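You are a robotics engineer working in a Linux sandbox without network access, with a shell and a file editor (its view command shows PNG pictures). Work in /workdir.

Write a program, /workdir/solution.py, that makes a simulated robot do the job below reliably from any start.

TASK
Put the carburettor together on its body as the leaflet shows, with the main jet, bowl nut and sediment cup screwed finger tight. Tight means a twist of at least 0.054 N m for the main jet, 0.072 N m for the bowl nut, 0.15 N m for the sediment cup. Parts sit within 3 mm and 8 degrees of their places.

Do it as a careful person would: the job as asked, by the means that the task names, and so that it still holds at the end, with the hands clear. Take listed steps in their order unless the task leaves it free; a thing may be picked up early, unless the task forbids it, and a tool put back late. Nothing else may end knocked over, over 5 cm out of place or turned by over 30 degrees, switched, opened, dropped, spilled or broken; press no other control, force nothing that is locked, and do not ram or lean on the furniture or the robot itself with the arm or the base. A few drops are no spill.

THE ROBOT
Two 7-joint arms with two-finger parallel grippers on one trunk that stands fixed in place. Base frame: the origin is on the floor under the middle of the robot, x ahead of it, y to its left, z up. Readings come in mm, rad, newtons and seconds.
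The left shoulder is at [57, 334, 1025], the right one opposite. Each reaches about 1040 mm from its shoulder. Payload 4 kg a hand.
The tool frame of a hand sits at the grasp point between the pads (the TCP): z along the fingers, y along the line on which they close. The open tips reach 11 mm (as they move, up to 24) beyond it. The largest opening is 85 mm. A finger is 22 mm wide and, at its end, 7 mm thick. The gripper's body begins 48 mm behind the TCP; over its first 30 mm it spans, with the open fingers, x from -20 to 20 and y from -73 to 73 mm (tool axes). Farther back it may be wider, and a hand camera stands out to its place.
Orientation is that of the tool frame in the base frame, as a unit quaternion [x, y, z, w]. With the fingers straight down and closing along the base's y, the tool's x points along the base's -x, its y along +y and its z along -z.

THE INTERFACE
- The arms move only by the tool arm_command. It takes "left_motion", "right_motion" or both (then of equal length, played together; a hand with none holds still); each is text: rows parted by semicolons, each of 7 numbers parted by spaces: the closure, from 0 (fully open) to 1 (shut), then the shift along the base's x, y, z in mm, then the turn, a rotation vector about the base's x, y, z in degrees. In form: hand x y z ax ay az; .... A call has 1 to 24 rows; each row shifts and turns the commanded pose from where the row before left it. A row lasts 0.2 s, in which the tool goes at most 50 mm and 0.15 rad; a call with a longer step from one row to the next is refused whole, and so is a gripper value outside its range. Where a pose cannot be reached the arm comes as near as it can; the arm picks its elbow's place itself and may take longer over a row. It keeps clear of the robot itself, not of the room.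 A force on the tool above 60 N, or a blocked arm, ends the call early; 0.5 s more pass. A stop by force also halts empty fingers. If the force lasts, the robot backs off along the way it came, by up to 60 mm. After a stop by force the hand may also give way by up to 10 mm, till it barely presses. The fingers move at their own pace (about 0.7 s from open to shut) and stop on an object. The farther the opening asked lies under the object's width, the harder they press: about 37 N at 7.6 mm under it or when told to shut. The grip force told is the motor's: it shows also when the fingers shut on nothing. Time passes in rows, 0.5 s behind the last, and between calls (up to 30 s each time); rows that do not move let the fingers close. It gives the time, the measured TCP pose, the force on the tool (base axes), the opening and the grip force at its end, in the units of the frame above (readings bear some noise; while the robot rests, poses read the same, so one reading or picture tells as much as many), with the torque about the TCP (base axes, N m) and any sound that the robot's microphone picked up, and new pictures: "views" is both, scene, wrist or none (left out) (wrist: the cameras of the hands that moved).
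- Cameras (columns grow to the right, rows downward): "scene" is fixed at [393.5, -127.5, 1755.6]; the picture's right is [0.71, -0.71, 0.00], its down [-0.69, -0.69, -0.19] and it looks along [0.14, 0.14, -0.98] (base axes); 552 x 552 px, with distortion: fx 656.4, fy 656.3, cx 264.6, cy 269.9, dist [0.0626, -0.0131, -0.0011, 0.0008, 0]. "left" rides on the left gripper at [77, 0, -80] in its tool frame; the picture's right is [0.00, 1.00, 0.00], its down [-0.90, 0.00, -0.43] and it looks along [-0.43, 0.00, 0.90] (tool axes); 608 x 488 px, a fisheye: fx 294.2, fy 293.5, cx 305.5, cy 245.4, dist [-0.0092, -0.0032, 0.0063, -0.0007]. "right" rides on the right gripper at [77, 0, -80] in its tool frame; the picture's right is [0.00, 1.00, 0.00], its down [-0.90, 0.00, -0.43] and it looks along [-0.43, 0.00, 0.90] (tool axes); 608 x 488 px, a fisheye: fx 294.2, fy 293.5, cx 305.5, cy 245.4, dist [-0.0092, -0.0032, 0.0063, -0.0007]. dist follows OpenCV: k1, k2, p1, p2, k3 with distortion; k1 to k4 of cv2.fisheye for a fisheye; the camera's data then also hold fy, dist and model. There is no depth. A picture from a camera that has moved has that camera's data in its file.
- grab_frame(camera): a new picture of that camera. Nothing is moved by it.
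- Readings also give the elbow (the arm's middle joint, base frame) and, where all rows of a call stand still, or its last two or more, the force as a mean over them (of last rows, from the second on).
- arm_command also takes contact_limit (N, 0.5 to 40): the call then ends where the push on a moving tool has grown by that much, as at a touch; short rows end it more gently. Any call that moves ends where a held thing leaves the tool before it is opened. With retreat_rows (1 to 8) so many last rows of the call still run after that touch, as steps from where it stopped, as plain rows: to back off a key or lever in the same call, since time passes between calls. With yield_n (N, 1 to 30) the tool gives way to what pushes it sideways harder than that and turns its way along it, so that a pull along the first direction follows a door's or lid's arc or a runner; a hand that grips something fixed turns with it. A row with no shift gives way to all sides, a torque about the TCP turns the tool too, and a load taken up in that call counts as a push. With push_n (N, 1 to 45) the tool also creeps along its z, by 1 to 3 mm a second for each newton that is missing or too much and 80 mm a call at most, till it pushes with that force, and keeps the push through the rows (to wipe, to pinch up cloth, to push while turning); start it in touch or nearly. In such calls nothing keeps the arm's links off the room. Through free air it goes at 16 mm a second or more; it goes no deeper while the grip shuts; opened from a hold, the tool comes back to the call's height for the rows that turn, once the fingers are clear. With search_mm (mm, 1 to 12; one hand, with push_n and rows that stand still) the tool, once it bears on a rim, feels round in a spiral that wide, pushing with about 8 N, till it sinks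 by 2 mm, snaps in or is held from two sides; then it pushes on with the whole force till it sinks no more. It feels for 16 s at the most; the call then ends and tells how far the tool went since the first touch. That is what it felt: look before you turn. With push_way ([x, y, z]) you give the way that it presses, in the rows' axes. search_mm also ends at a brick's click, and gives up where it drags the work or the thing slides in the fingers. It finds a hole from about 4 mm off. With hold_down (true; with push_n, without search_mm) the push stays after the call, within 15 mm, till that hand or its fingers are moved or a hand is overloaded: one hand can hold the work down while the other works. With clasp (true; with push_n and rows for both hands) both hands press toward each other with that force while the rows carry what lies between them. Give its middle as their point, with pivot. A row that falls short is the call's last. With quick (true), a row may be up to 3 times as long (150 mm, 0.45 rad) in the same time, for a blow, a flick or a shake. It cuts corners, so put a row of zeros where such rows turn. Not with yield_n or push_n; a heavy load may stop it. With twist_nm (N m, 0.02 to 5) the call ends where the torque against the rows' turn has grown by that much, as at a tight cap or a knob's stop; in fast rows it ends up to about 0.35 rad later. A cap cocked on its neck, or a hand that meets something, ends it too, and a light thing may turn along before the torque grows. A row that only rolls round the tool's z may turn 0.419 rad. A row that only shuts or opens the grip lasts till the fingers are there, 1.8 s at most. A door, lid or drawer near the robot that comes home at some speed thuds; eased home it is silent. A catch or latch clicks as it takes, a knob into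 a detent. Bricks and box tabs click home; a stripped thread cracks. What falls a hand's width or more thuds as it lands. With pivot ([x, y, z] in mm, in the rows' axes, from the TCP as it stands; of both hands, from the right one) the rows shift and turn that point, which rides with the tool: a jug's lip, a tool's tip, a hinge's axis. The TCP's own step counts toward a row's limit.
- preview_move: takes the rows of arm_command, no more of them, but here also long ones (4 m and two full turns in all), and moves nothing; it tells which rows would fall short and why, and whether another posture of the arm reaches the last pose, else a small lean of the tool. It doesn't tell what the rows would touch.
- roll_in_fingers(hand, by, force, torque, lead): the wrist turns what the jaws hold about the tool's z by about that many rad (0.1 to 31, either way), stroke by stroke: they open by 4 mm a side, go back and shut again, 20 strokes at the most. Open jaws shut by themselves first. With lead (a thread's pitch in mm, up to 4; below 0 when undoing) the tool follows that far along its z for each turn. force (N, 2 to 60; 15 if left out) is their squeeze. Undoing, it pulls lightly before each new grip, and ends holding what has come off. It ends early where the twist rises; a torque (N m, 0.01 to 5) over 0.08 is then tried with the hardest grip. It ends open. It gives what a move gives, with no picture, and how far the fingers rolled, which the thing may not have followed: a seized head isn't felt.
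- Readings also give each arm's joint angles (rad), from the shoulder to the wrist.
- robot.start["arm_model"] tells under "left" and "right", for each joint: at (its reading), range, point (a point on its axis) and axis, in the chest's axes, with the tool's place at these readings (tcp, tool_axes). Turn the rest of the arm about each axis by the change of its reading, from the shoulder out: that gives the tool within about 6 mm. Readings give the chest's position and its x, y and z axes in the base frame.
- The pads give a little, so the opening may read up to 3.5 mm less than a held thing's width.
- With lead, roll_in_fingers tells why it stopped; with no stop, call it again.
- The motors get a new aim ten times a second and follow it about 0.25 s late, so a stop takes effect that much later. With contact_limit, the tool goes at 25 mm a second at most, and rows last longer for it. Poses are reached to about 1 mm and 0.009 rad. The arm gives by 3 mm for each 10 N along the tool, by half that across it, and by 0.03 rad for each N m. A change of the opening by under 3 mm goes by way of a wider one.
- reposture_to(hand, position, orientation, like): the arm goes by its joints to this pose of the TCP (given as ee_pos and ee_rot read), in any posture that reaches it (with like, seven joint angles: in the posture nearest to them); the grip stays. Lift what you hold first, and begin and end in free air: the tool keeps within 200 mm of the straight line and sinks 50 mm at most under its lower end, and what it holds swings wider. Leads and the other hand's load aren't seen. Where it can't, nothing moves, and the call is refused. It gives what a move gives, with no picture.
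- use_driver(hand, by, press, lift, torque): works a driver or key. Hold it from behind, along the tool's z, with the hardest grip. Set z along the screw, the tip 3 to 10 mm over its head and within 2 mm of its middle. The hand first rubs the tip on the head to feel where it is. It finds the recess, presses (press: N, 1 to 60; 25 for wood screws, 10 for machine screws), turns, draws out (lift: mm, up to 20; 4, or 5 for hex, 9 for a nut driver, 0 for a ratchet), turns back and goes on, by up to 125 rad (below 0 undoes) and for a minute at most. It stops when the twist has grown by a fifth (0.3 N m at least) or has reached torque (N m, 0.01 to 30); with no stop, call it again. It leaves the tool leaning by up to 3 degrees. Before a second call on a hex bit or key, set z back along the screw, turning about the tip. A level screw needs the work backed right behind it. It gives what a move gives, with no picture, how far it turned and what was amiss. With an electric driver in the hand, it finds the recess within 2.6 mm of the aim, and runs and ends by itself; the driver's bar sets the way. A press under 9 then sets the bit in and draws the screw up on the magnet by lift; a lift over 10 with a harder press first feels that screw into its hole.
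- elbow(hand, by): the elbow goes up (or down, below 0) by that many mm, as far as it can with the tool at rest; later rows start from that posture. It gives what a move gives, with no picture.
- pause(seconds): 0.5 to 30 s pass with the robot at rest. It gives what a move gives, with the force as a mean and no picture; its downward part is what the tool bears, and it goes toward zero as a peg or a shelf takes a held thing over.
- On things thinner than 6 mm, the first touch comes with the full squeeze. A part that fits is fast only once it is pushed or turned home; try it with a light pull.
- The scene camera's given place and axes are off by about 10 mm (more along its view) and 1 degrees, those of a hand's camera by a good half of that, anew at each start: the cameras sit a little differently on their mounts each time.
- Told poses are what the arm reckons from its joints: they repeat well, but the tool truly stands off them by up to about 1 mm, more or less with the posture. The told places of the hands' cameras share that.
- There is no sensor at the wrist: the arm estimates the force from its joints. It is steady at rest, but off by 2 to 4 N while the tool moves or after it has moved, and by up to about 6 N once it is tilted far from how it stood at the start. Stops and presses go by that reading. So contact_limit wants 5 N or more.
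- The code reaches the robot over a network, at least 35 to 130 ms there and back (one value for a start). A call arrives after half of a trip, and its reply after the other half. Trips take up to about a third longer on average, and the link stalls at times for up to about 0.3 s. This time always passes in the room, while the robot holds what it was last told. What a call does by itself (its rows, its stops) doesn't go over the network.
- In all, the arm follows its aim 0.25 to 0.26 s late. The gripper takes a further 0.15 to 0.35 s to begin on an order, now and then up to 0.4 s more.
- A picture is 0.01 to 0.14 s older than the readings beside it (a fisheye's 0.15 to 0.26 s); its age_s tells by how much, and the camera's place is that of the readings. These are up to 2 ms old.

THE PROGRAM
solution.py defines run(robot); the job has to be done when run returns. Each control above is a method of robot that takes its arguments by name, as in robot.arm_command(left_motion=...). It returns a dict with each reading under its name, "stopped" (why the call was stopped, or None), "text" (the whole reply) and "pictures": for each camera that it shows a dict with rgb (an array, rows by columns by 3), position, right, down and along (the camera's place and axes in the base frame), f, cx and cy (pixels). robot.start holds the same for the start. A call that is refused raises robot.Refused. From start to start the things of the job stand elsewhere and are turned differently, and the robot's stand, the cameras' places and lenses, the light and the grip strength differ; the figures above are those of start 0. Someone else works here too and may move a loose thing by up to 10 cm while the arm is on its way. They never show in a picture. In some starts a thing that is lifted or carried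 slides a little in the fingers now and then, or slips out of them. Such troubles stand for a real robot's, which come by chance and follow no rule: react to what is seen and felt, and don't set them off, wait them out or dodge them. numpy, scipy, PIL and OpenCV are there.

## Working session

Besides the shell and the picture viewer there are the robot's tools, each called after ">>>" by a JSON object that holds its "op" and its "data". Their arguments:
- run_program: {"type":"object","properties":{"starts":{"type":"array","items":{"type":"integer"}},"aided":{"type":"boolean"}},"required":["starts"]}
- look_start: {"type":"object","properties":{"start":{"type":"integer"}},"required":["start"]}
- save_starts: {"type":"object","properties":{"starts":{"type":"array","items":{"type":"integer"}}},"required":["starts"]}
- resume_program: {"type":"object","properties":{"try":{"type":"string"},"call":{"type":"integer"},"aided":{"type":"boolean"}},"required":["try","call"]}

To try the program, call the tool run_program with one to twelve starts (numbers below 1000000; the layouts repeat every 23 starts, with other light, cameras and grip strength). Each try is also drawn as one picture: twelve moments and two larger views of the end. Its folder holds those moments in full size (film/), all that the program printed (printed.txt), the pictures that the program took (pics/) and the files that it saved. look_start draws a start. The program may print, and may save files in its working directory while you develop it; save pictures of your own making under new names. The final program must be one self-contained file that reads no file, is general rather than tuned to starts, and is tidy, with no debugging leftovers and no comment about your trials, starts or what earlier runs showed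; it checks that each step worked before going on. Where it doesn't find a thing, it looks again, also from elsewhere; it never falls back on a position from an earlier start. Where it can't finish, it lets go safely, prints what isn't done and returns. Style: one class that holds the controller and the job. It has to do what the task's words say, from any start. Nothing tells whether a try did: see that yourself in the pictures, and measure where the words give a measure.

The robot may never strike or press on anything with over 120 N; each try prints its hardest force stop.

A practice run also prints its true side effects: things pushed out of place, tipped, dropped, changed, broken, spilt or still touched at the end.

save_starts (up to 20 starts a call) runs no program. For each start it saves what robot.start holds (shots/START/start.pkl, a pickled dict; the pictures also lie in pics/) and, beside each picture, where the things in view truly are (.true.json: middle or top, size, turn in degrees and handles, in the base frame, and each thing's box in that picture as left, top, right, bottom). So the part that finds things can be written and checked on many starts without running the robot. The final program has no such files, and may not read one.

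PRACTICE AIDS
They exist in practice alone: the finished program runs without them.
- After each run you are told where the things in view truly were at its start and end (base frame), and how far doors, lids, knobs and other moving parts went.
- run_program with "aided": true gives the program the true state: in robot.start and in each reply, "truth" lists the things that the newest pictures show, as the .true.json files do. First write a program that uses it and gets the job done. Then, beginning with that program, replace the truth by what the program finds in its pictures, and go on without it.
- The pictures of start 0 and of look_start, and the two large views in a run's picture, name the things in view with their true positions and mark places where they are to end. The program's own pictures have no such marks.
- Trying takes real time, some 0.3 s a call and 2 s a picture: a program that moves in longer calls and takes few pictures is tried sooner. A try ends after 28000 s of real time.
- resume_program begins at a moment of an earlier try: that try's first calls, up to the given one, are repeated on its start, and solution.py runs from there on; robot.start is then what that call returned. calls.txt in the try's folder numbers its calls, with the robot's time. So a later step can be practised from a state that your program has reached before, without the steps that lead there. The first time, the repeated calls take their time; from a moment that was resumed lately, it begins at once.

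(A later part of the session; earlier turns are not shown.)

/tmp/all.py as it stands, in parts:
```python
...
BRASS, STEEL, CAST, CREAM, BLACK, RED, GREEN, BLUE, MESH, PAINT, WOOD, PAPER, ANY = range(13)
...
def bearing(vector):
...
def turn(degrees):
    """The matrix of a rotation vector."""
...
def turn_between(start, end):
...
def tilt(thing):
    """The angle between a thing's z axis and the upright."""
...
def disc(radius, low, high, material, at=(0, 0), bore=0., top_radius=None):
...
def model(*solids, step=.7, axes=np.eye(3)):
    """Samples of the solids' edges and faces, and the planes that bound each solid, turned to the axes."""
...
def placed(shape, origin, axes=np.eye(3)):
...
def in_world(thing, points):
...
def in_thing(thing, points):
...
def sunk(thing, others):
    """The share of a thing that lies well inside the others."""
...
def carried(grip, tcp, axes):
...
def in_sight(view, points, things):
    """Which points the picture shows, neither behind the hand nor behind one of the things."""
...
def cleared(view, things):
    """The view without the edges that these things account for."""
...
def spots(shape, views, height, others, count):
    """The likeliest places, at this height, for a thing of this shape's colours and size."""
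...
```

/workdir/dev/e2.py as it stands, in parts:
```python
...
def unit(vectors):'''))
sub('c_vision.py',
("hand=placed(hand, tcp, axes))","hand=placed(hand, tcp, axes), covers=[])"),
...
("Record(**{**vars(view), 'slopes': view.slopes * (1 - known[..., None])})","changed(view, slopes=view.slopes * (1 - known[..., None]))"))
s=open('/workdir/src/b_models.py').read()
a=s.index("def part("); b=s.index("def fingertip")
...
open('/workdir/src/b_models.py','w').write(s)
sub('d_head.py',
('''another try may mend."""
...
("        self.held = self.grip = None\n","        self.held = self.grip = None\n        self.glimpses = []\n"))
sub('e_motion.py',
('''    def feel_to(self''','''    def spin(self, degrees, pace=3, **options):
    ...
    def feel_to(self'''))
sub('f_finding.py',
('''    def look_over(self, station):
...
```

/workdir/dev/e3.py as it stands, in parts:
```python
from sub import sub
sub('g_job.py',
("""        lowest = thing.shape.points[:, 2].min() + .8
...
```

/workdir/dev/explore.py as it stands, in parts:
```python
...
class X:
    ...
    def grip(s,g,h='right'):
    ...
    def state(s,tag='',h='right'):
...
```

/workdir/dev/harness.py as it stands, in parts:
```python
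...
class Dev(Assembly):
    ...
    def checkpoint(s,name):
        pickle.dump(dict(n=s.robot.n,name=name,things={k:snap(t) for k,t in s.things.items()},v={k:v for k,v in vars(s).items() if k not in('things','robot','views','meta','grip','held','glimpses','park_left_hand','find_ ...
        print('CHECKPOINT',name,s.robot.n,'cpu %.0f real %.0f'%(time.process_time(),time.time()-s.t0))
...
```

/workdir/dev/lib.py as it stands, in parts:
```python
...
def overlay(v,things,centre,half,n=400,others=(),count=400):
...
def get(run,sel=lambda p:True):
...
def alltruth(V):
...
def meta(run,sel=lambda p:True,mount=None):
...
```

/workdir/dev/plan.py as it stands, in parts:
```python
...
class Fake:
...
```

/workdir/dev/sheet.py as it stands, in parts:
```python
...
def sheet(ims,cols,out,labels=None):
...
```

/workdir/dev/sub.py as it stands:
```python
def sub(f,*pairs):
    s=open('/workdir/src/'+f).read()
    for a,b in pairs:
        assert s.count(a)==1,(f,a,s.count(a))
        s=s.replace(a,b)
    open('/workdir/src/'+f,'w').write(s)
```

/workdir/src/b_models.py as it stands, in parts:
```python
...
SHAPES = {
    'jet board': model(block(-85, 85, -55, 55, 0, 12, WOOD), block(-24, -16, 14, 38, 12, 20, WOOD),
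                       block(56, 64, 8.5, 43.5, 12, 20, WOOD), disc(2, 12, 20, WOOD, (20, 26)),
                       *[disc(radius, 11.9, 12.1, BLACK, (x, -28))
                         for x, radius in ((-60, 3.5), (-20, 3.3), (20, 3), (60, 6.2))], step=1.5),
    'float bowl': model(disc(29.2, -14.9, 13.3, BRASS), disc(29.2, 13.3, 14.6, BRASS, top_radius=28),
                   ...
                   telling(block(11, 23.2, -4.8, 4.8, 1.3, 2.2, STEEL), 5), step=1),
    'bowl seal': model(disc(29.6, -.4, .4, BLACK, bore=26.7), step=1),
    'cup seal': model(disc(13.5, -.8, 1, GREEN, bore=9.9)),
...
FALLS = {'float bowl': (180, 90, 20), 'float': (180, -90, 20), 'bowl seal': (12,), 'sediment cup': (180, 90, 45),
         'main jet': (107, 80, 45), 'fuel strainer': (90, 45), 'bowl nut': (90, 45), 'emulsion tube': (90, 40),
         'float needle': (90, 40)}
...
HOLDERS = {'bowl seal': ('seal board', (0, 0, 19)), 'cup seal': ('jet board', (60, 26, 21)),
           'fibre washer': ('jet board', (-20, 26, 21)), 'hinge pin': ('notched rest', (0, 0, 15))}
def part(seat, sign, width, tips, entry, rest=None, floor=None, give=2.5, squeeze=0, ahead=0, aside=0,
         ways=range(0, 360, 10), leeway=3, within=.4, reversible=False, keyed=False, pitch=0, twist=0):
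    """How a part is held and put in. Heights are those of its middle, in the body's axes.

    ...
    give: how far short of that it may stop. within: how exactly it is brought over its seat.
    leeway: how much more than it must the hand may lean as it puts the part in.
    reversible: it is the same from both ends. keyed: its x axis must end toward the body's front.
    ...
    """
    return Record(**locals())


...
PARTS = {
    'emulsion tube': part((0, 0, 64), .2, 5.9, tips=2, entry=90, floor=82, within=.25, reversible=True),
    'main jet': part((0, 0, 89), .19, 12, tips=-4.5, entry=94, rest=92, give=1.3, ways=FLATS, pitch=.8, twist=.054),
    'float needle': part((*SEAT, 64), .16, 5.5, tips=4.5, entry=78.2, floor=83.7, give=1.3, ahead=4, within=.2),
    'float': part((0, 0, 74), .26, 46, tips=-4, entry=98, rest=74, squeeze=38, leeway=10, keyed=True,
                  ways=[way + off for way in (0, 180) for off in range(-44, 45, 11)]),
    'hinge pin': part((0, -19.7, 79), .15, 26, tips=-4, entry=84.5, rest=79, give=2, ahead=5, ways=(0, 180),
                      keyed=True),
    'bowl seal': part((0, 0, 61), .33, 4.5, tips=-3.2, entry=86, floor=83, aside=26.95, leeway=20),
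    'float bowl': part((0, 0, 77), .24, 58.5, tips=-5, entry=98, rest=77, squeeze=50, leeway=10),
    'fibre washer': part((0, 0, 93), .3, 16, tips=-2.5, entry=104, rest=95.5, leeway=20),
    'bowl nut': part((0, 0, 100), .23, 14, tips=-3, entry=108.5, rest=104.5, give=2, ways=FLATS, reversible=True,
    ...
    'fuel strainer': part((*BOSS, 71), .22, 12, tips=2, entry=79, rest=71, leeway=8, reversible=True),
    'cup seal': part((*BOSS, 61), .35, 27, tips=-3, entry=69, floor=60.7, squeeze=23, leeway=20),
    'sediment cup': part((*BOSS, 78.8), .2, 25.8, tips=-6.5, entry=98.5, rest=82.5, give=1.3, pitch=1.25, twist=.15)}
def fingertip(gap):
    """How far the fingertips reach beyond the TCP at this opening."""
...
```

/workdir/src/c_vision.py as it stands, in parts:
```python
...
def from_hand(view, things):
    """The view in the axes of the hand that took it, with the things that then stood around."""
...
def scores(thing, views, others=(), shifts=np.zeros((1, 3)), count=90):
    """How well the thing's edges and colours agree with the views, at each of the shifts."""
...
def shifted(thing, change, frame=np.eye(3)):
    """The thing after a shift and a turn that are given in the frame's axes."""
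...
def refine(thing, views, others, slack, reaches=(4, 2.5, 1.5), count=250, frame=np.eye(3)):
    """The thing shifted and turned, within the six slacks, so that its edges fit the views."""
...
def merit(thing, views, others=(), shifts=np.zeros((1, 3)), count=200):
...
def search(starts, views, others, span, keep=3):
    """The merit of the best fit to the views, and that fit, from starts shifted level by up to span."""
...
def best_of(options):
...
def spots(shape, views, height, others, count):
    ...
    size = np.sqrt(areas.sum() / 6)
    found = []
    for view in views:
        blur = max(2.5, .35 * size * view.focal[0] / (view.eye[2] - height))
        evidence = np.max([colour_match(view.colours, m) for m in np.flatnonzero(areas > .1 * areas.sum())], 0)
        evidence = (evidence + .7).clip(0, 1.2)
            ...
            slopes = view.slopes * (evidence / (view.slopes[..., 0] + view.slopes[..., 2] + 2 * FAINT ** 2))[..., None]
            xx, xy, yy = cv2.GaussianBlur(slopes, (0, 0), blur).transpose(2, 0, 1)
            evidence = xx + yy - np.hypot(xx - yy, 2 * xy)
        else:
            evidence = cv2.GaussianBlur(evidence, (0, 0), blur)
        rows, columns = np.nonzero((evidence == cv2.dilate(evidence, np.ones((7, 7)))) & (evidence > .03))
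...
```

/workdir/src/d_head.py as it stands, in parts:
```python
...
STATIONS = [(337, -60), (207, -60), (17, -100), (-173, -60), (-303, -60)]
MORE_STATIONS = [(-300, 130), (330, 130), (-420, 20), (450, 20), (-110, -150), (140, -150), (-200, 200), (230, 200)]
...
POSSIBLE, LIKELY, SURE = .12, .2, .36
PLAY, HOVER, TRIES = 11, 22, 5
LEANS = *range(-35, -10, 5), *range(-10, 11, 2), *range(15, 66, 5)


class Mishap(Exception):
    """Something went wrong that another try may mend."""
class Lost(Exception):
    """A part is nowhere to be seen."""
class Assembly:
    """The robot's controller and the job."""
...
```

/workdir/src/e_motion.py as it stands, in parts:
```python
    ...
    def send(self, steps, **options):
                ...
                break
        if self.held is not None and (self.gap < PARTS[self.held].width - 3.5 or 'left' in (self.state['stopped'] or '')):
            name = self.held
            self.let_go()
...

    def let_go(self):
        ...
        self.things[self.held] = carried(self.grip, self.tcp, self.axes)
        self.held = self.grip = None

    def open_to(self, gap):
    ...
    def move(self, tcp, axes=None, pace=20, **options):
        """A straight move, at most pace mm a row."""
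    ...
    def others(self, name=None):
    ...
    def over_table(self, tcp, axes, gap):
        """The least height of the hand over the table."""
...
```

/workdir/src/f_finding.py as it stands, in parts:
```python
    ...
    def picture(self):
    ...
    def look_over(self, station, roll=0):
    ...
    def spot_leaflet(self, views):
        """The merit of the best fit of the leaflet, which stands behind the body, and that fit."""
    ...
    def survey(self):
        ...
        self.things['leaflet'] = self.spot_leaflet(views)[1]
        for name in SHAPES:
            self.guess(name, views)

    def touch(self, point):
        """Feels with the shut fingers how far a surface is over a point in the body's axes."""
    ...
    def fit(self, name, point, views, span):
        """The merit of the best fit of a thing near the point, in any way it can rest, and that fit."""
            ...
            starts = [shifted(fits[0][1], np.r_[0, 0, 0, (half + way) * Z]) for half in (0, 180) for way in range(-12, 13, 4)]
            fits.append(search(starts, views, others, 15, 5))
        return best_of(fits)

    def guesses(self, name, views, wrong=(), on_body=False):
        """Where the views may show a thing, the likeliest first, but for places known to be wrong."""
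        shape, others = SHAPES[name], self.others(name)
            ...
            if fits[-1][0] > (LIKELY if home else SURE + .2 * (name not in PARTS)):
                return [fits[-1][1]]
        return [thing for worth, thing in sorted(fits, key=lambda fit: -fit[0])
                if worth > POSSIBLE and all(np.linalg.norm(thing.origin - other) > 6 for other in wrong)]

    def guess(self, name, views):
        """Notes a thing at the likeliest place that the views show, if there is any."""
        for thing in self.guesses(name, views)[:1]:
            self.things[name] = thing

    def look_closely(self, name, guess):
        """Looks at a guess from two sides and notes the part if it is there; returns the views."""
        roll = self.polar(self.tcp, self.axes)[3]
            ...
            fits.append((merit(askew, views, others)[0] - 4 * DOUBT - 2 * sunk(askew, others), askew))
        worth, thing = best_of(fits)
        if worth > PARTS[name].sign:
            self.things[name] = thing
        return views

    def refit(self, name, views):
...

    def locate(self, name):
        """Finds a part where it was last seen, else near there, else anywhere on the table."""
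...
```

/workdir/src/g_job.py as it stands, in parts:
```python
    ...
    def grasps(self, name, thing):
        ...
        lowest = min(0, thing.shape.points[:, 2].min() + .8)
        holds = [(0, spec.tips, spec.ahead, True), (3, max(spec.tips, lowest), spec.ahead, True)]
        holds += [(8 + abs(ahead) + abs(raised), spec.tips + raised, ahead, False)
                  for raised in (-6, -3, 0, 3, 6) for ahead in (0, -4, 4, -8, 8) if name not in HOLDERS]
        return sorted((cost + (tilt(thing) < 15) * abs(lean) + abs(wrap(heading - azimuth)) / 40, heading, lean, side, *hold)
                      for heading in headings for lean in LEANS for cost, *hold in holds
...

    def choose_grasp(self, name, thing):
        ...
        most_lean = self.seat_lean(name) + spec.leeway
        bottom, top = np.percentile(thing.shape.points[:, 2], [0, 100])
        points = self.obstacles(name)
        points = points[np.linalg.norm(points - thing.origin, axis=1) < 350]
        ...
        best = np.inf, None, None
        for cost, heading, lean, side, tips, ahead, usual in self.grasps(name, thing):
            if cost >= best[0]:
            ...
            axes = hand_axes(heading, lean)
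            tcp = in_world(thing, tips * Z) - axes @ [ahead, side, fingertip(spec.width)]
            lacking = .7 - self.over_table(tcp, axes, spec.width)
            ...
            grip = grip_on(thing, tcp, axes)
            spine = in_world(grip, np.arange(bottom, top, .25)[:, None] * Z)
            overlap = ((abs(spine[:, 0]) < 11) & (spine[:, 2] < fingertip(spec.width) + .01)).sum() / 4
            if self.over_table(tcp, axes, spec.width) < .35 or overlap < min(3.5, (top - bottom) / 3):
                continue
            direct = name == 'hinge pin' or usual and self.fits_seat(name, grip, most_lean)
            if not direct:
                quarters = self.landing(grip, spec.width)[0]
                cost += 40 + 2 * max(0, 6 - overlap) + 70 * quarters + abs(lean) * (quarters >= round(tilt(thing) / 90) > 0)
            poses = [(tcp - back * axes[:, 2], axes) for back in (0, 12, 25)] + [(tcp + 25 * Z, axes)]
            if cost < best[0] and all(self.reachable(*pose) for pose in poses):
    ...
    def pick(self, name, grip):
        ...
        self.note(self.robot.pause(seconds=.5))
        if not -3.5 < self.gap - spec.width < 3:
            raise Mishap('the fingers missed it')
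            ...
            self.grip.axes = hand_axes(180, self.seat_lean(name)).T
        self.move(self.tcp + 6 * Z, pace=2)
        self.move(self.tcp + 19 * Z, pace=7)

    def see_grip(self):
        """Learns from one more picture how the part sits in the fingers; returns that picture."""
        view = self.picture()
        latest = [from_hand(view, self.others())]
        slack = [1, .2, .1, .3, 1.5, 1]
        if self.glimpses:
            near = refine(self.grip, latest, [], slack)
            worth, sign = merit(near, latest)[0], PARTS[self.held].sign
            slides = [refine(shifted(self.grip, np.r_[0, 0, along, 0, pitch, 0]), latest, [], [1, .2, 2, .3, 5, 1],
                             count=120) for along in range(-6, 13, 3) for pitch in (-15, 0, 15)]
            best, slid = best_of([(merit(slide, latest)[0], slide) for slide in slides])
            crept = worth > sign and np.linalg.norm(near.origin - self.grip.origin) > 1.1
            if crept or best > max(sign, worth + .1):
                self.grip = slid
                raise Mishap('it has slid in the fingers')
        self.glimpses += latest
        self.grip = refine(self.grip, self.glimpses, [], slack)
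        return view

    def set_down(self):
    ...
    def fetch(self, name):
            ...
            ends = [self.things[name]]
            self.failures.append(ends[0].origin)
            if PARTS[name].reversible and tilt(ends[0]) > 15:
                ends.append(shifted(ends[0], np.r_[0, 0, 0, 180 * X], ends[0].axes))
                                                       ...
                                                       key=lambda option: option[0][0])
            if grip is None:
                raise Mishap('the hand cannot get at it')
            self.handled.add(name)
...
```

View /workdir/v/a.png

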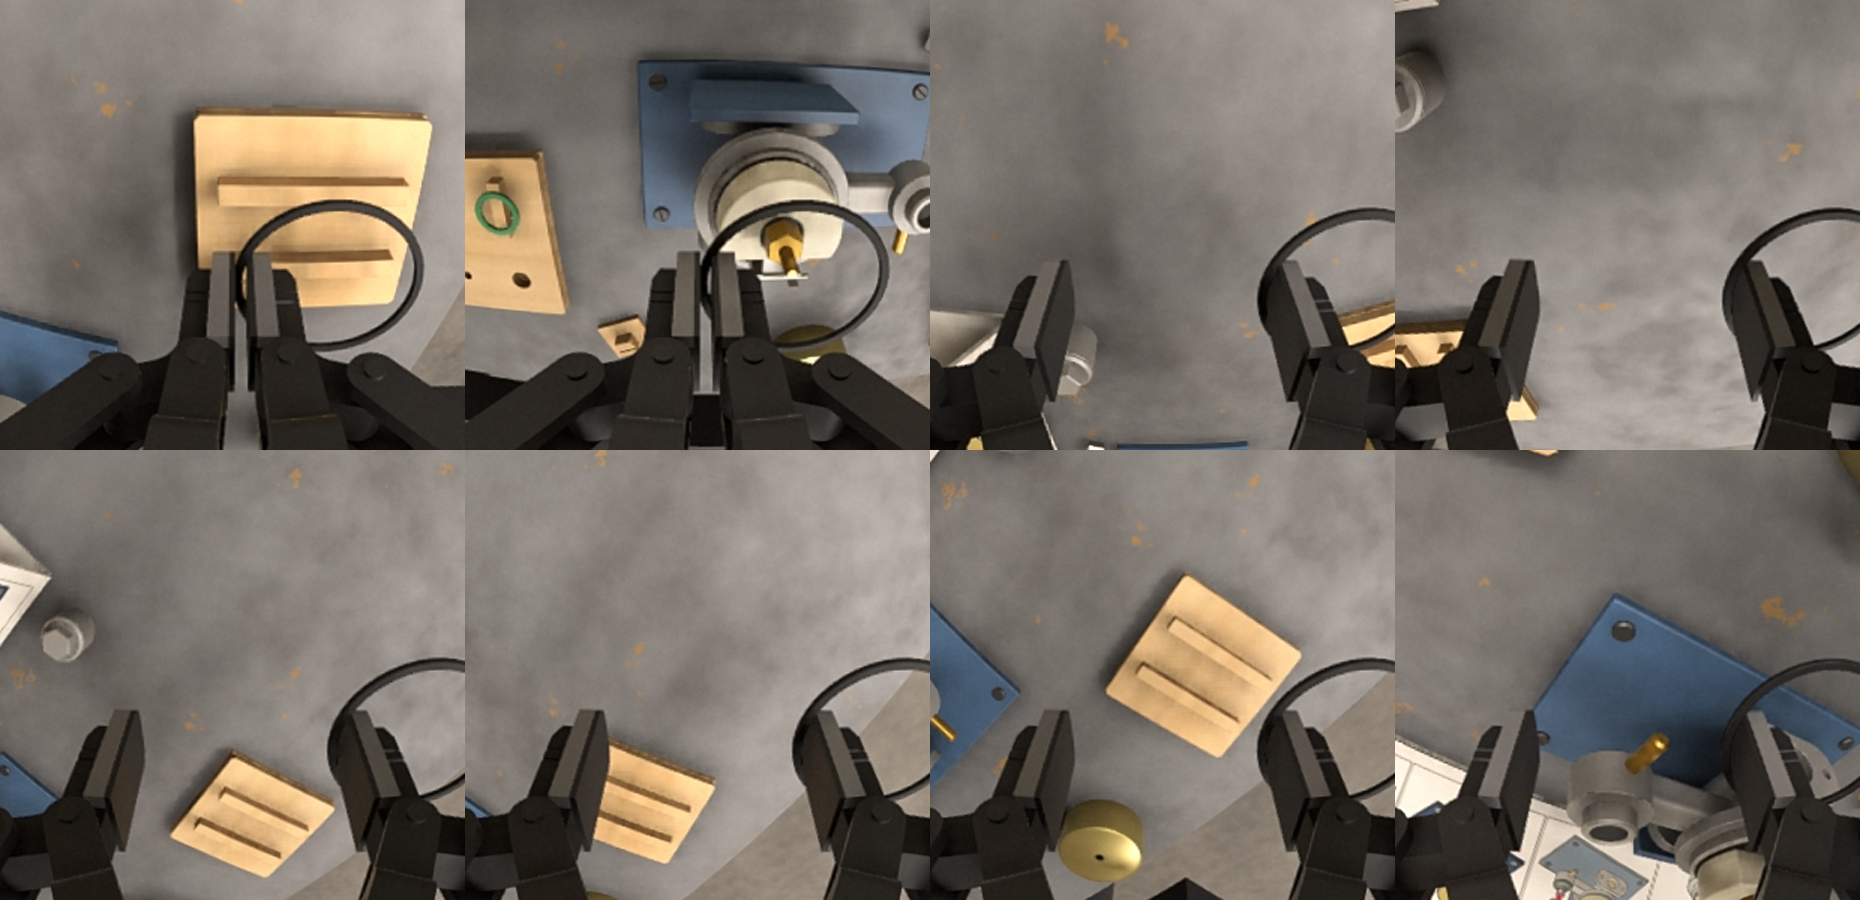

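```bash
cd /workdir/dev; cat > e.py <<'E'
from sub import sub
sub('b_models.py',
("    'bowl seal': model(disc(29.6, -.4, .4, BLACK, bore=26.7), step=1),","    'bowl seal': model(disc(29.6, -.4, .4, BLACK, bore=26.7), disc(29, -1, 1, ANY, bore=27), step=1),"),
("'main jet': (107, 80, 45)","'main jet': (107, 90, 45)"),
("""         ways=range(0, 360, 10), leeway=3, within=.4, reversible""","""         ways=range(0, 360, 10), leeway=3, within=.4, sag=.3, reversible"""),
("""    leeway: how much more""","""    sag: how far it may tilt as it is gripped.
    leeway: how much more"""),
("""ahead=5, ways=(0, 180),
                      keyed=True),""","""ahead=5, ways=(0, 180),
                      sag=1.5, keyed=True),"""),
("floor=83, aside=26.95, leeway=20)","floor=83, squeeze=3, aside=26.95, leeway=20, sag=3)"),
("rest=95.5, leeway=20)","rest=95.5, leeway=20, sag=1.5)"),
("squeeze=23, leeway=20)","squeeze=23, leeway=20, sag=1.5)"),
("""    return Record(**locals())""","""    slipped = max(width - 3.5, squeeze + .7)
    return Record(**locals())"""))
sub('c_vision.py',
("xx, xy, yy = cv2.GaussianBlur(slopes, (0, 0), blur).transpose(2, 0, 1)","xx, xy, yy = cv2.GaussianBlur(slopes, (0, 0), blur, borderType=cv2.BORDER_CONSTANT).transpose(2, 0, 1)"),
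("evidence = cv2.GaussianBlur(evidence, (0, 0), blur)","evidence = cv2.GaussianBlur(evidence, (0, 0), blur, borderType=cv2.BORDER_CONSTANT)"))
sub('e_motion.py',
("""        if self.held is not None and (self.gap < PARTS[self.held].width - 3.5 or 'left' in (self.state['stopped'] or '')):
""","""        if self.held and (self.gap < PARTS[self.held].slipped or 'left the tool' in (self.state['stopped'] or '')):
"""))
sub('f_finding.py',
("""        for name in SHAPES:
            self.guess(name, views)

""","""        for bar in LIKELY, POSSIBLE:
            for name in SHAPES:
                if name not in self.things:
                    self.guess(name, views, bar)

"""),
("""            fits.append(search(starts, views, others, 15, 5))
""","""            worth, thing = search(starts, views, others, 15, 5)
            fits.append((worth - 2 * sunk(thing, others), thing))
"""),
('''        """Where the views may show a thing, the likeliest first, but for places known to be wrong."""''','''        """Merits and fits of where the views may show a thing, the likeliest first, but for wrong places."""'''),
("""                return [fits[-1][1]]
        return [thing for worth, thing in sorted""","""                return fits[-1:]
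        return [(worth, thing) for worth, thing in sorted"""),
('''    def guess(self, name, views):
        """Notes a thing at the likeliest place that the views show, if there is any."""
        for thing in self.guesses(name, views)[:1]:
            self.things[name] = thing
''','''    def guess(self, name, views, bar=LIKELY):
        """Notes a thing at the likeliest place that the views show, if its merit there is over the bar."""
        for worth, thing in self.guesses(name, views)[:1]:
            if worth > bar:
                self.things[name] = thing
'''),
('''"""Looks at a guess from two sides and notes the part if it is there; returns the views."""''','''"""Looks at a guess from two sides; returns the merit of the part's best fit there, that fit and the views."""'''),
("""        worth, thing = best_of(fits)
        if worth > PARTS[name].sign:
            self.things[name] = thing
        return views
""","""        return *best_of(fits), views
"""))
s=open('../src/f_finding.py').read(); s=s[:s.index('    def locate(')]+'''    def sightings(self, name, last):
        """Searches for a part, from where it was last seen outward; yields what each close look shows.

        It yields None once it has looked at the whole table, and then looks at it from the side.
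        """
        stations, views, wrong = MORE_STATIONS + STATIONS, [], []
        if last:
            near = in_thing(self.things['body'], last.origin)[:2]
            stations = [near] + sorted(stations, key=lambda station: np.linalg.norm(station - near))
            *sighting, views = self.look_closely(name, last)
            wrong.append(last.origin)
            yield sighting
        for roll in 0, 120:
            for station in stations:
                views = views[-2:] + [self.look_over(station, roll)]
                if name in HOLDERS and HOLDERS[name][0] not in self.things:
                    self.guess(HOLDERS[name][0], views)
                for _, guess in self.guesses(name, views, wrong, on_body=True)[:2]:
                    *sighting, close = self.look_closely(name, guess)
                    views += close
                    wrong.append(guess.origin)
                    yield sighting
            yield None

    def locate(self, name):
        """Finds a part. A faint likeness far off, or where picks have failed, counts only if nothing is better."""
        self.open_to(max(self.gap, 60))
        last, sign, likenesses = self.things.pop(name, None), PARTS[name].sign, []
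        for sighting in self.sightings(name, last):
            if sighting and sighting[0] > sign:
                worth, thing = sighting
                far = last is not None and np.linalg.norm((thing.origin - last.origin)[:2]) > 120
                failed = sum(np.linalg.norm(thing.origin - place) < 8 for place, _ in self.failures)
                likenesses.append((worth - .1 * far - .05 * max(0, failed - 1), thing))
            if likenesses and (sighting is None or best_of(likenesses)[0] > sign):
                self.things[name] = best_of(likenesses)[1]
                return
        raise Lost('it is not to be found')
'''
open('../src/f_finding.py','w').write(s)
sub('g_job.py',
("""        holds = [(0, spec.tips, spec.ahead, True), (3, max(spec.tips, lowest), spec.ahead, True)]
        holds += [(8 + abs(ahead) + abs(raised), spec.tips + raised, ahead, False)
                  for raised in (-6, -3, 0, 3, 6) for ahead in (0, -4, 4, -8, 8) if name not in HOLDERS]
""","""        holds = [(0, spec.tips, spec.ahead, 0, True), (3, max(spec.tips, lowest), spec.ahead, 0, True)]
        holds += [(8 + abs(ahead) + abs(raised), spec.tips + raised, ahead, deeper, False)
                  for raised in (-6, -3, 0, 3, 6) for ahead in (0, -4, 4, -8, 8)
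                  for deeper in ((0,) if level else (0, 2, 4, 6)) if name not in HOLDERS]
"""),
("""        bottom, top = np.percentile(thing.shape.points[:, 2], [0, 100])
""","""        waist = thing.shape.points[np.linalg.norm(thing.shape.points[:, :2], axis=1) > spec.width / 2 - 1.2, 2]
        waist = np.arange(waist.min(), waist.max(), .25)[:, None] * Z
"""),
("side, tips, ahead, usual in","side, tips, ahead, deeper, usual in"),
("axes @ [ahead, side, fingertip(spec.width)]","axes @ [ahead, side, fingertip(spec.width) - deeper]"),
("""            spine = in_world(grip, np.arange(bottom, top, .25)[:, None] * Z)
            overlap = ((abs(spine[:, 0]) < 11) & (spine[:, 2] < fingertip(spec.width) + .01)).sum() / 4
            if self.over_table(tcp, axes, spec.width) < .35 or overlap < min(3.5, (top - bottom) / 3):
                continue
""","""            spine = in_world(grip, waist)
            within_pads = np.minimum(11 - abs(spine[:, 0]), fingertip(spec.width) - spine[:, 2])
            overlap = (within_pads > 0).sum() / 4
            if self.over_table(tcp, axes, spec.width) < .35 or overlap < min(3.5, len(waist) / 12):
                continue
            cost += 15 * sum(np.linalg.norm(turn_between(axes, failed)) < 8 for _, failed in self.failures)
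"""),
("""                cost += 40 + 2 * max(0, 6 - overlap) + 70 * quarters + abs(lean) * (quarters >= round(tilt(thing) / 90) > 0)
""","""                cost += 40 + 2 * max(0, 6 - overlap) + 12 * max(0, 3 - within_pads.max())
                cost += 70 * quarters + abs(lean) * (quarters >= round(tilt(thing) / 90) > 0)
"""),
("""        if not -3.5 < self.gap - spec.width < 3:""","""        if not spec.slipped < self.gap < spec.width + 3:"""),
("""        self.move(self.tcp + 6 * Z, pace=2)
""","""        self.first_grip = self.grip
        self.move(self.tcp + 6 * Z, pace=2)
"""),
("""        view = self.picture()
        latest = [from_hand(view, self.others())]
        slack = [1, .2, .1, .3, 1.5, 1]
        if self.glimpses:
            near = refine(self.grip, latest, [], slack)
            worth, sign = merit(near, latest)[0], PARTS[self.held].sign
            slides = [refine(shifted(self.grip, np.r_[0, 0, along, 0, pitch, 0]), latest, [], [1, .2, 2, .3, 5, 1],
                             count=120) for along in range(-6, 13, 3) for pitch in (-15, 0, 15)]
            best, slid = best_of([(merit(slide, latest)[0], slide) for slide in slides])
            crept = worth > sign and np.linalg.norm(near.origin - self.grip.origin) > 1.1
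            if crept or best > max(sign, worth + .1):
                self.grip = slid
                raise Mishap('it has slid in the fingers')
        self.glimpses += latest
        self.grip = refine(self.grip, self.glimpses, [], slack)
        return view
""","""        spec, view = PARTS[self.held], self.picture()
        latest = [from_hand(view, self.others())]
        slack = [1, .1, 2, spec.sag, spec.sag, 1] if spec.aside else [1, .1, .05, .1, spec.sag, 1]
        if self.glimpses:
            near = refine(self.grip, latest, [], slack)
            slides = [refine(shifted(self.grip, np.r_[0, 0, along, 0, pitch, 0]), latest, [], np.add(slack, SLIDE),
                             count=120) for along in range(-6, 13, 3) for pitch in (-15, 0, 15)]
            worth, tint = scores(near, latest, count=200)[:, 0].cumsum()[1], scores(near, latest, count=200)[1, 0]
            slides = [(scores(slide, latest, count=200)[:, 0], slide) for slide in slides]
            best, slid = best_of([(worth, near)] + [(fit.sum(), slide) for fit, slide in slides if fit[1] > tint - .01])
            crept = worth > spec.sign and abs(near.origin - self.grip.origin)[0] > 1.1
            if crept or best > max(spec.sign, worth + .1):
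                self.grip = slid
                raise Mishap('it has slid in the fingers')
        self.glimpses += latest
        self.grip = refine(self.first_grip, self.glimpses, [], slack)
        return view
"""),
("""            self.failures.append(ends[0].origin)
""",""),
("""            if grip is None:
""","""            self.failures.append((ends[0].origin, self.things[name].axes @ grip.axes.T if grip else np.eye(3)))
            if grip is None:
"""))
sub('d_head.py',("PLAY, HOVER, TRIES = 11, 22, 5\n","PLAY, HOVER, TRIES = 11, 22, 5\nSLIDE = 0, 0, 2, 0, 5, 0\n"),("self.held = self.grip = None","self.held = self.grip = self.first_grip = None"))
E
python3 e.py; sed -i "s/'grip','held','glimpses'/'grip','first_grip','held','glimpses'/" harness.py
cat > t3.py <<'E'
# survey detection on stored runs
from lib import *
from plan import Fake
for run in sys.argv[1:]:
    k=int(run.split('start')[1])%23; s=Assembly(Fake(k))
    if run<'029': V,body=get(run,lambda p:p['tag'] in('body','survey')); T=alltruth(V)
    else: V=meta(run,lambda p:'survey' in p['stack']); body=V[-1].things['body']; T=V[-1].p['truth']
    s.things={'body':body}; s.table=body.origin[2]; t0=time.time()
    w,s.things['leaflet']=s.spot_leaflet(V); o=['%s leaflet %.2f %.0f'%(run,w,np.linalg.norm(in_world(s.things['leaflet'],[0,96,133])-T['carburettor leaflet']['centre']))]
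    for bar in LIKELY,POSSIBLE:
        for n in SHAPES:
            if n not in s.things:
                s.guess(n,V,bar)
                if bar==POSSIBLE: o.append('(%s)'%n)
    for n in SHAPES:
        if n not in T: o.append(n+' unseen')
        elif n not in s.things: o.append(n+' MISSING')
        else:
            e=np.linalg.norm((s.things[n].origin-T[n]['centre'])[:2]); tl=tilt(s.things[n])
            if e>3 or abs(tl-T[n]['tilt'])>16: o.append('%s off %.0f tilt %.0f/%.0f'%(n,e,tl,T[n]['tilt']))
    print('; '.join(o),'%.0fs'%(time.time()-t0),flush=True)
E
(python3 t3.py 032_start15 032_start16 032_start0 > /tmp/o1 2>&1 &  python3 t3.py 032_start9 031_start2 031_start7 >/tmp/o2 2>&1; wait); cat /tmp/o1 /tmp/o2
```

```text
032_start15 leaflet 0.44 0; (main jet) 102s
032_start16 leaflet 0.48 2 97s
032_start0 leaflet 0.48 2 95s
032_start9 leaflet 0.46 2; (emulsion tube) 104s
031_start2 leaflet 0.52 1 101s
031_start7 leaflet 0.42 0; hinge pin off 3 tilt 0/15 84s
```

```bash
cd /workdir/dev; cat > e.py <<'E'
from sub import sub
sub('g_job.py',
("""            worth, tint = scores(near, latest, count=200)[:, 0].cumsum()[1], scores(near, latest, count=200)[1, 0]
            slides = [(scores(slide, latest, count=200)[:, 0], slide) for slide in slides]
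            best, slid = best_of([(worth, near)] + [(fit.sum(), slide) for fit, slide in slides if fit[1] > tint - .01])
            crept = worth > spec.sign and abs(near.origin - self.grip.origin)[0] > 1.1
            if crept or best > max(spec.sign, worth + .1):
                self.grip = slid
""","""            fits = [near] + slides
            edges, colours = np.hstack([scores(fit, latest, count=200) for fit in fits])
            merits = (edges + colours) * (colours > colours[0] - .01)
            crept = merits[0] > spec.sign and abs(near.origin - self.grip.origin)[0] > 1.1
            if crept or merits.max() > max(spec.sign, merits[0] + .1):
                self.grip = fits[merits.argmax()]
"""))
E
python3 e.py; cat > t5.py <<'E'
# replay in-hand fits
from lib import *
from plan import Fake
for run in sys.argv[1:]:
    k=int(run.split('start')[1])%23; s=Assembly(Fake(k)); print('\n==',run,end=''); last=-9; lasth=None
    for v in meta(run,lambda p:p.get('held') and 'see_grip' in p['stack']):
        h=v.p['held']; s.things=v.things; s.picture=lambda:v
        if h!=lasth or v.n>last+12:
            s.held=h; s.grip=placed(SHAPES[h],*v.p['grip']); s.glimpses=[]; print('\n%-13s'%h,end='')
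            if tilt(carried(s.grip,v.p['P'],v.p['R']))<10 and h not in HOLDERS: s.grip.axes=v.p['R'].T@turn(bearing((v.p['R']@s.grip.axes)[:,0])*Z)
            s.first_grip=s.grip
        last,lasth=v.n,h
        try: s.see_grip()
        except Mishap: print(' SLID',end=''); s.glimpses=[]; s.first_grip=s.grip
        t=v.p['truth'][h]; g=(np.array(t['centre'])-v.p['P'])@v.p['R']
        print(' | %4.1f %4.1f %4.1f t%.0f/%d m%.2f'%(*(s.grip.origin-g),tilt(carried(s.grip,v.p['P'],v.p['R'])),t['tilt'],merit(s.grip,[from_hand(v,s.others())])[0]),end='')
E
(python3 t5.py 032_start15 032_start16 > /tmp/o1 2>&1 &  python3 t5.py 032_start9 032_start0 >/tmp/o2 2>&1; wait); cat /tmp/o1 /tmp/o2 | cut -c1-170
```

```text
== 032_start15
== 032_start16
== 032_start9
== 032_start0
```

```bash
cd /workdir/dev; cat > t1.py <<'E'
from lib import *
from plan import Fake
run='032_start16'; s=Assembly(Fake(16))
V=meta(run,lambda p:300<p['n']<385 and 'look_over' in p['stack']); 
f=Assembly.fit
for v in V:
    t=v.p['truth']['bowl seal']; c=np.array(t['centre'],float)
    s.things={k:x for k,x in v.things.items() if k!='bowl seal'}; s.table=s.things['body'].origin[2]
    if c[2]>750: continue
    if not in_sight(v,c[None],s.others())[0]: print(v.n,'not in sight'); continue
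    P=spots(SHAPES['bowl seal'],[cleared(v,s.others())],750,s.others(),20); d=np.linalg.norm((np.array(P)-c)[:,:2],axis=1)
    print(v.n,c,'spot rank',d.argmin(),'dist %.0f'%d.min(),'merit at truth %.2f'%s.fit('bowl seal',c,[v],12)[0],[round(w,2) for w,_ in s.guesses('bowl seal',[v])])
E
python3 t1.py
```

```text
328 not in sight
331 not in sight
340 not in sight
343 not in sight
346 not in sight
349 not in sight
352 not in sight
355 not in sight
358 not in sight
361 [ 409. -849.  741.] spot rank 14 dist 29 merit at truth 0.63 []
364 [ 409. -849.  741.] spot rank 13 dist 23 merit at truth 0.70 []
368 [ 409. -849.  741.] spot rank 8 dist 23 merit at truth 0.64 []
371 [ 409. -849.  741.] spot rank 6 dist 23 merit at truth 0.58 [np.float64(0.22)]
374 [ 409. -849.  741.] spot rank 17 dist 32 merit at truth 0.61 []
```

```bash
cd /workdir/dev; sed -i "s/ and 'see_grip' in p\['stack'\]//" t5.py; (python3 t5.py 032_start15 032_start16 > /tmp/o1 2>&1 &  python3 t5.py 032_start9 032_start0 >/tmp/o2 2>&1; wait); cat /tmp/o1 /tmp/o2 | cut -c1-170
cat > e.py <<'E'
from sub import sub
sub('c_vision.py',("""    found = []
    for view in views:
        blur = max(2.5, .35 * size * view.focal[0] / (view.eye[2] - height))
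""","""    width = max(.35 * size, .8 * np.linalg.norm(shape.points[:, :2], axis=1).min())
    found = []
    for view in views:
        blur = max(2.5, width * view.focal[0] / (view.eye[2] - height))
"""))
E
python3 e.py; python3 t1.py | grep -v "not in"
```

```text
== 032_start15
emulsion tube | -1.1 -0.2  0.8 t0/1 m0.22 | -0.5 -0.0  0.2 t1/1 m0.21 | -0.5  0.2  0.7 t2/2 m0.23
emulsion tube | -0.7  0.3  0.5 t90/90 m0.21
emulsion tube | -1.6  0.0 -0.4 t90/90 m0.19
emulsion tube | -0.2 -0.3  0.3 t0/1 m0.25 | -0.2 -0.2  0.6 t0/1 m0.23 | -0.8 -0.5  0.2 t1/1 m0.18
== 032_start16
emulsion tube | -1.0  0.0  1.2 t0/1 m0.23 | -1.2 -0.5  1.4 t1/1 m0.18 | -1.0 -0.1  1.4 t1/1 m0.16 | -0.9 -0.0  1.2 t3/3 m0.18 | -1.5 -0.4  0.5 t3/3 m0.16 | -0.8  0.0  0.9
main jet      | -0.9  0.1  0.6 t0/0 m0.26 | -1.2  0.3  0.1 t0/0 m0.25 | -0.8  0.9  0.6 t0/0 m0.23
float needle  | -0.0  0.4  0.7 t0/3 m0.27 | -0.1  0.7  0.3 t0/3 m0.32 | -0.2 -0.1  0.1 t0/3 m0.10
float         | -0.9 -0.0  1.1 t0/0 m0.48 | -0.7  0.3  0.1 t1/1 m0.43 | -0.5  0.0  0.4 t1/1 m0.43
hinge pin     |  0.3 -0.2 -0.2 t2/13 m0.56 |  0.3  0.1 -0.1 t0/12 m0.39 |  0.6  0.3  0.2 t0/12 m0.41
bowl seal     | -0.4 -0.3  2.5 t2/4 m0.42 |  0.0  0.5  1.5 t2/4 m0.35
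bowl seal     | -0.9 -0.2  0.9 t3/2 m0.64 | -0.2  0.2  1.2 t3/3 m0.54 | -0.2 -0.2  1.4 t3/3 m0.57
float bowl    | -1.1  0.3  0.8 t0/0 m0.36 | -0.6  0.4  0.3 t1/1 m0.31 | -0.3  0.1  0.9 t1/1 m0.29
fibre washer  | -0.5  0.3 -0.0 t1/1 m0.44 | -0.7 -0.0  0.3 t1/1 m0.40 | -0.8  0.8  0.2 t1/1 m0.35
bowl nut      | -0.8  0.6  1.0 t90/90 m0.20
bowl nut      | -0.1  0.7  0.3 t90/90 m0.33
bowl nut      | -0.3  0.6  0.1 t90/90 m0.49
bowl nut      | -0.1  0.1 -0.3 t0/0 m0.40 SLID | -0.5 -0.2  1.1 t0/0 m0.38
bowl nut      | -0.2 -0.0  0.7 t0/0 m0.30 | -0.4 -0.2  1.1 t0/1 m0.37 | -0.7  0.1 -0.1 t0/0 m0.29
fuel strainer | -1.4  0.3  0.3 t0/0 m0.29 | -0.5 -0.0  0.7 t1/2 m0.29 | -0.3  0.5  0.6 t1/2 m0.30
cup seal      | -0.5 -0.0  0.7 t1/2 m0.56 | -0.5  0.8  0.9 t0/2 m0.54 | -0.4  0.8  0.7 t0/2 m0.48
sediment cup  | -0.6  0.8  0.6 t0/0 m0.27 | -0.1  0.5  0.0 t0/0 m0.21 |  0.1  0.7 -0.2 t0/0 m0.22
== 032_start9
emulsion tube |  0.0 -0.2  0.5 t35/39 m0.13
emulsion tube |  0.4  0.2 -0.3 t0/1 m0.28 SLID | -1.6  0.2 -0.4 t1/2 m0.20 | -0.9  0.3 -0.2 t2/2 m0.15
main jet      |  0.3  0.7 -0.7 t0/0 m0.25 | -0.4  0.2 -0.8 t0/0 m0.20 |  0.1  0.5 -0.4 t0/0 m0.16
float needle  | -0.3  0.5  0.2 t91/89 m0.33
float needle  | -0.3  0.4 -0.2 t0/2 m0.35 |  0.3  0.5 -0.1 t0/2 m0.20 |  0.4  0.2 -0.7 t0/2 m0.12
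float         |  0.5  0.0 -0.9 t0/0 m0.56 |  0.2  0.6 -0.6 t1/1 m0.55 | -0.1  0.2 -0.3 t1/2 m0.57
hinge pin     |  1.3 -0.1 -0.1 t0/15 m0.36 |  1.0  0.1 -0.2 t0/15 m0.39 |  0.6 -0.0 -0.7 t0/15 m0.42
bowl seal     |  0.5 -0.0 -0.7 t2/1 m0.56 |  0.5  0.2 -0.1 t1/1 m0.57 |  0.0  0.3 -0.7 t1/0 m0.57
float bowl    | -0.2  0.5  0.2 t0/0 m0.36 | -0.4  0.1  0.1 t1/1 m0.32 |  0.6  0.5 -0.2 t0/1 m0.33
fibre washer  |  0.5  0.8 -0.3 t0/2 m0.44 | -0.4  0.4  0.1 t0/2 m0.35 | -0.4  0.4 -0.6 t0/2 m0.30
bowl nut      |  0.3  0.6 -0.2 t0/0 m0.46 |  0.3 -0.1 -0.8 t1/1 m0.39 | -0.4  0.1 -0.6 t1/1 m0.31
fuel strainer |  0.1  0.5 -0.5 t0/1 m0.29 | -0.3  0.2 -0.3 t1/2 m0.32 |  0.4 -0.0  0.1 t1/2 m0.27
cup seal      | -0.3  0.9  0.3 t0/1 m0.58 | -0.7 -0.0  0.3 t0/1 m0.52 | -1.2  0.3  0.7 t0/1 m0.45
sediment cup  |  0.0  0.7  0.2 t0/0 m0.22 | -0.4  0.4  0.1 t1/0 m0.18 |  0.1  0.2 -0.4 t0/0 m0.19
== 032_start0
emulsion tube | -0.7 -0.5  0.3 t0/0 m0.24 | -0.2 -0.0  0.6 t0/0 m0.12 |  0.4 -0.7 -0.1 t1/2 m0.10
main jet      |  0.4 -0.4 -0.3 t0/0 m0.22 | -0.1  0.1  0.0 t1/1 m0.19 |  0.4 -0.1  0.3 t2/2 m0.19
float needle  |  0.2 -0.9 -0.2 t0/2 m0.30 |  0.2 -0.9  0.0 t0/2 m0.26 |  0.1 -0.0 -0.1 t1/3 m0.16
float         | -1.1 -0.3 -0.1 t0/0 m0.53
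float         |  0.4  0.1  0.7 t0/0 m0.53 | -0.4 -0.3  0.8 t0/0 m0.50 |  0.0 -0.7 -0.3 t0/0 m0.50
hinge pin     |  0.5 -0.7  0.3 t0/15 m0.46 |  0.9  0.2 -0.4 t0/15 m0.37 |  0.6 -0.6 -0.2 t0/15 m0.38
bowl seal     |  0.0 -0.7  0.4 t1/0 m0.48 |  1.1 -0.3 -0.1 t2/2 m0.38 |  0.9 -0.7 -0.6 t1/1 m0.39
float bowl    |  0.8 -0.7  0.2 t0/0 m0.31 |  0.2 -0.6  0.3 t0/0 m0.32 |  0.6  0.1 -0.2 t0/0 m0.33
fibre washer  | -0.0 -0.1  0.3 t0/1 m0.41 |  0.7 -0.3  0.4 t0/1 m0.36 |  0.7 -0.2 -0.0 t0/1 m0.29
bowl nut      | -0.6  0.0  0.5 t0/0 m0.49 |  0.2 -0.1  0.1 t0/0 m0.33 | -0.2 -0.7 -0.1 t0/0 m0.28
fuel strainer | -0.0 -0.3  0.3 t89/89 m0.24
fuel strainer | -0.6  0.4  0.5 t90/90 m0.24
fuel strainer | -0.1 -0.1 -0.3 t0/0 m0.37 |  0.7 -0.1 -0.1 t0/0 m0.32 |  0.3 -0.2  0.3 t0/0 m0.34
cup seal      | -0.2 -0.5  0.2 t1/0 m0.57 |  0.6 -0.3  0.0 t3/4 m0.51 |  0.2 -0.5  0.0 t3/4 m0.47
sediment cup  | -0.1  0.0 -0.1 t0/0 m0.32
sediment cup  | -0.6 -0.2  0.2 t0/0 m0.33 |  0.5 -0.2  0.3 t0/0 m0.19 |  0.5 -0.4 -0.1 t0/0 m0.19
361 [ 409. -849.  741.] spot rank 0 dist 7 merit at truth 0.63 [np.float64(0.63)]
364 [ 409. -849.  741.] spot rank 2 dist 16 merit at truth 0.70 [np.float64(0.4)]
368 [ 409. -849.  741.] spot rank 0 dist 348 merit at truth 0.64 []
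371 [ 409. -849.  741.] spot rank 0 dist 235 merit at truth 0.58 []
374 [ 409. -849.  741.] spot rank 2 dist 8 merit at truth 0.61 [np.float64(0.61)]
```

```bash
cd /workdir/dev; cat > t1.py <<'E'
from lib import *
ims=[]
for name in 'emulsion tube','float needle':
  for run in '032_start9','032_start15','032_start16','032_start0','031_start2','031_start7':
    V=[v for v in meta(run,lambda p:p.get('held')==name) if abs(v.p['grip'][1][2,2])>.9][:4]; o=[]
    if not V: continue
    g0=placed(SHAPES[name],*V[0].p['grip']); g0.axes=V[0].p['R'].T
    for v in V:
        ot=[t for k,t in v.things.items() if k!=name]; r=[]
        for vv in v,cleared(v,ot):
            L=[from_hand(vv,ot)]; g=refine(g0,L,[],[1,.1,.05,.1,.3,1]); r+=[g.origin[0]-g0.origin[0],merit(g,L)[0]]
        o.append('%5.2f(%.2f)/%5.2f(%.2f)'%tuple(r))
        if run=='032_start9': t=carried(g,v.p['P'],v.p['R']); ims.append(overlay(v,[t],t.origin,16,400,count=80))
    print(name[-4:],run[-7:],' | '.join(o))
sheet(ims,3,'/workdir/v/a.png')
E
python3 t1.py
```

```text
tube _start9  0.10(0.30)/ 0.10(0.30) | -0.34(0.19)/-0.31(0.18) |  0.07(0.15)/ 0.19(0.11)
tube start15  0.08(0.23)/ 0.29(0.11) |  0.96(0.23)/ 1.11(0.18) |  0.95(0.24)/ 1.00(0.18) |  0.32(0.24)/ 0.32(0.24)
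tube start16  0.04(0.22)/ 0.04(0.22) | -0.23(0.19)/-0.89(0.19) | -0.14(0.16)/-0.59(0.19) |  0.08(0.16)/-0.47(0.19)
tube _start0  0.05(0.24)/ 0.05(0.24) |  0.57(0.12)/ 0.61(0.11) |  0.51(0.09)/ 0.59(0.13)
tube _start2 -0.11(0.29)/-0.11(0.29) |  0.19(0.19)/ 0.24(0.19) |  0.17(0.20)/ 0.28(0.17)
tube _start7 -0.03(0.27)/-0.03(0.27) | -0.82(0.20)/ 0.01(0.08) |  0.68(0.25)/ 0.92(0.11)
edle _start9 -0.03(0.35)/-0.03(0.35) | -0.48(0.22)/-0.11(0.14) |  0.05(0.12)/ 0.08(0.07)
edle start16 -0.01(0.27)/-0.03(0.25) |  0.25(0.33)/-0.24(0.29) |  0.18(0.09)/ 0.17(0.07)
edle _start0 -0.01(0.30)/-0.01(0.30) |  0.04(0.28)/ 0.11(0.22) |  0.10(0.17)/ 0.12(0.11)
edle _start2 -0.01(0.39)/-0.01(0.39) |  0.01(0.33)/-0.10(0.29) |  0.06(0.18)/ 0.06(0.18)
edle _start7 -0.00(0.36)/-0.00(0.36) | -0.09(0.22)/-0.76(0.07) | -0.88(0.09)/-0.86(0.10)
```

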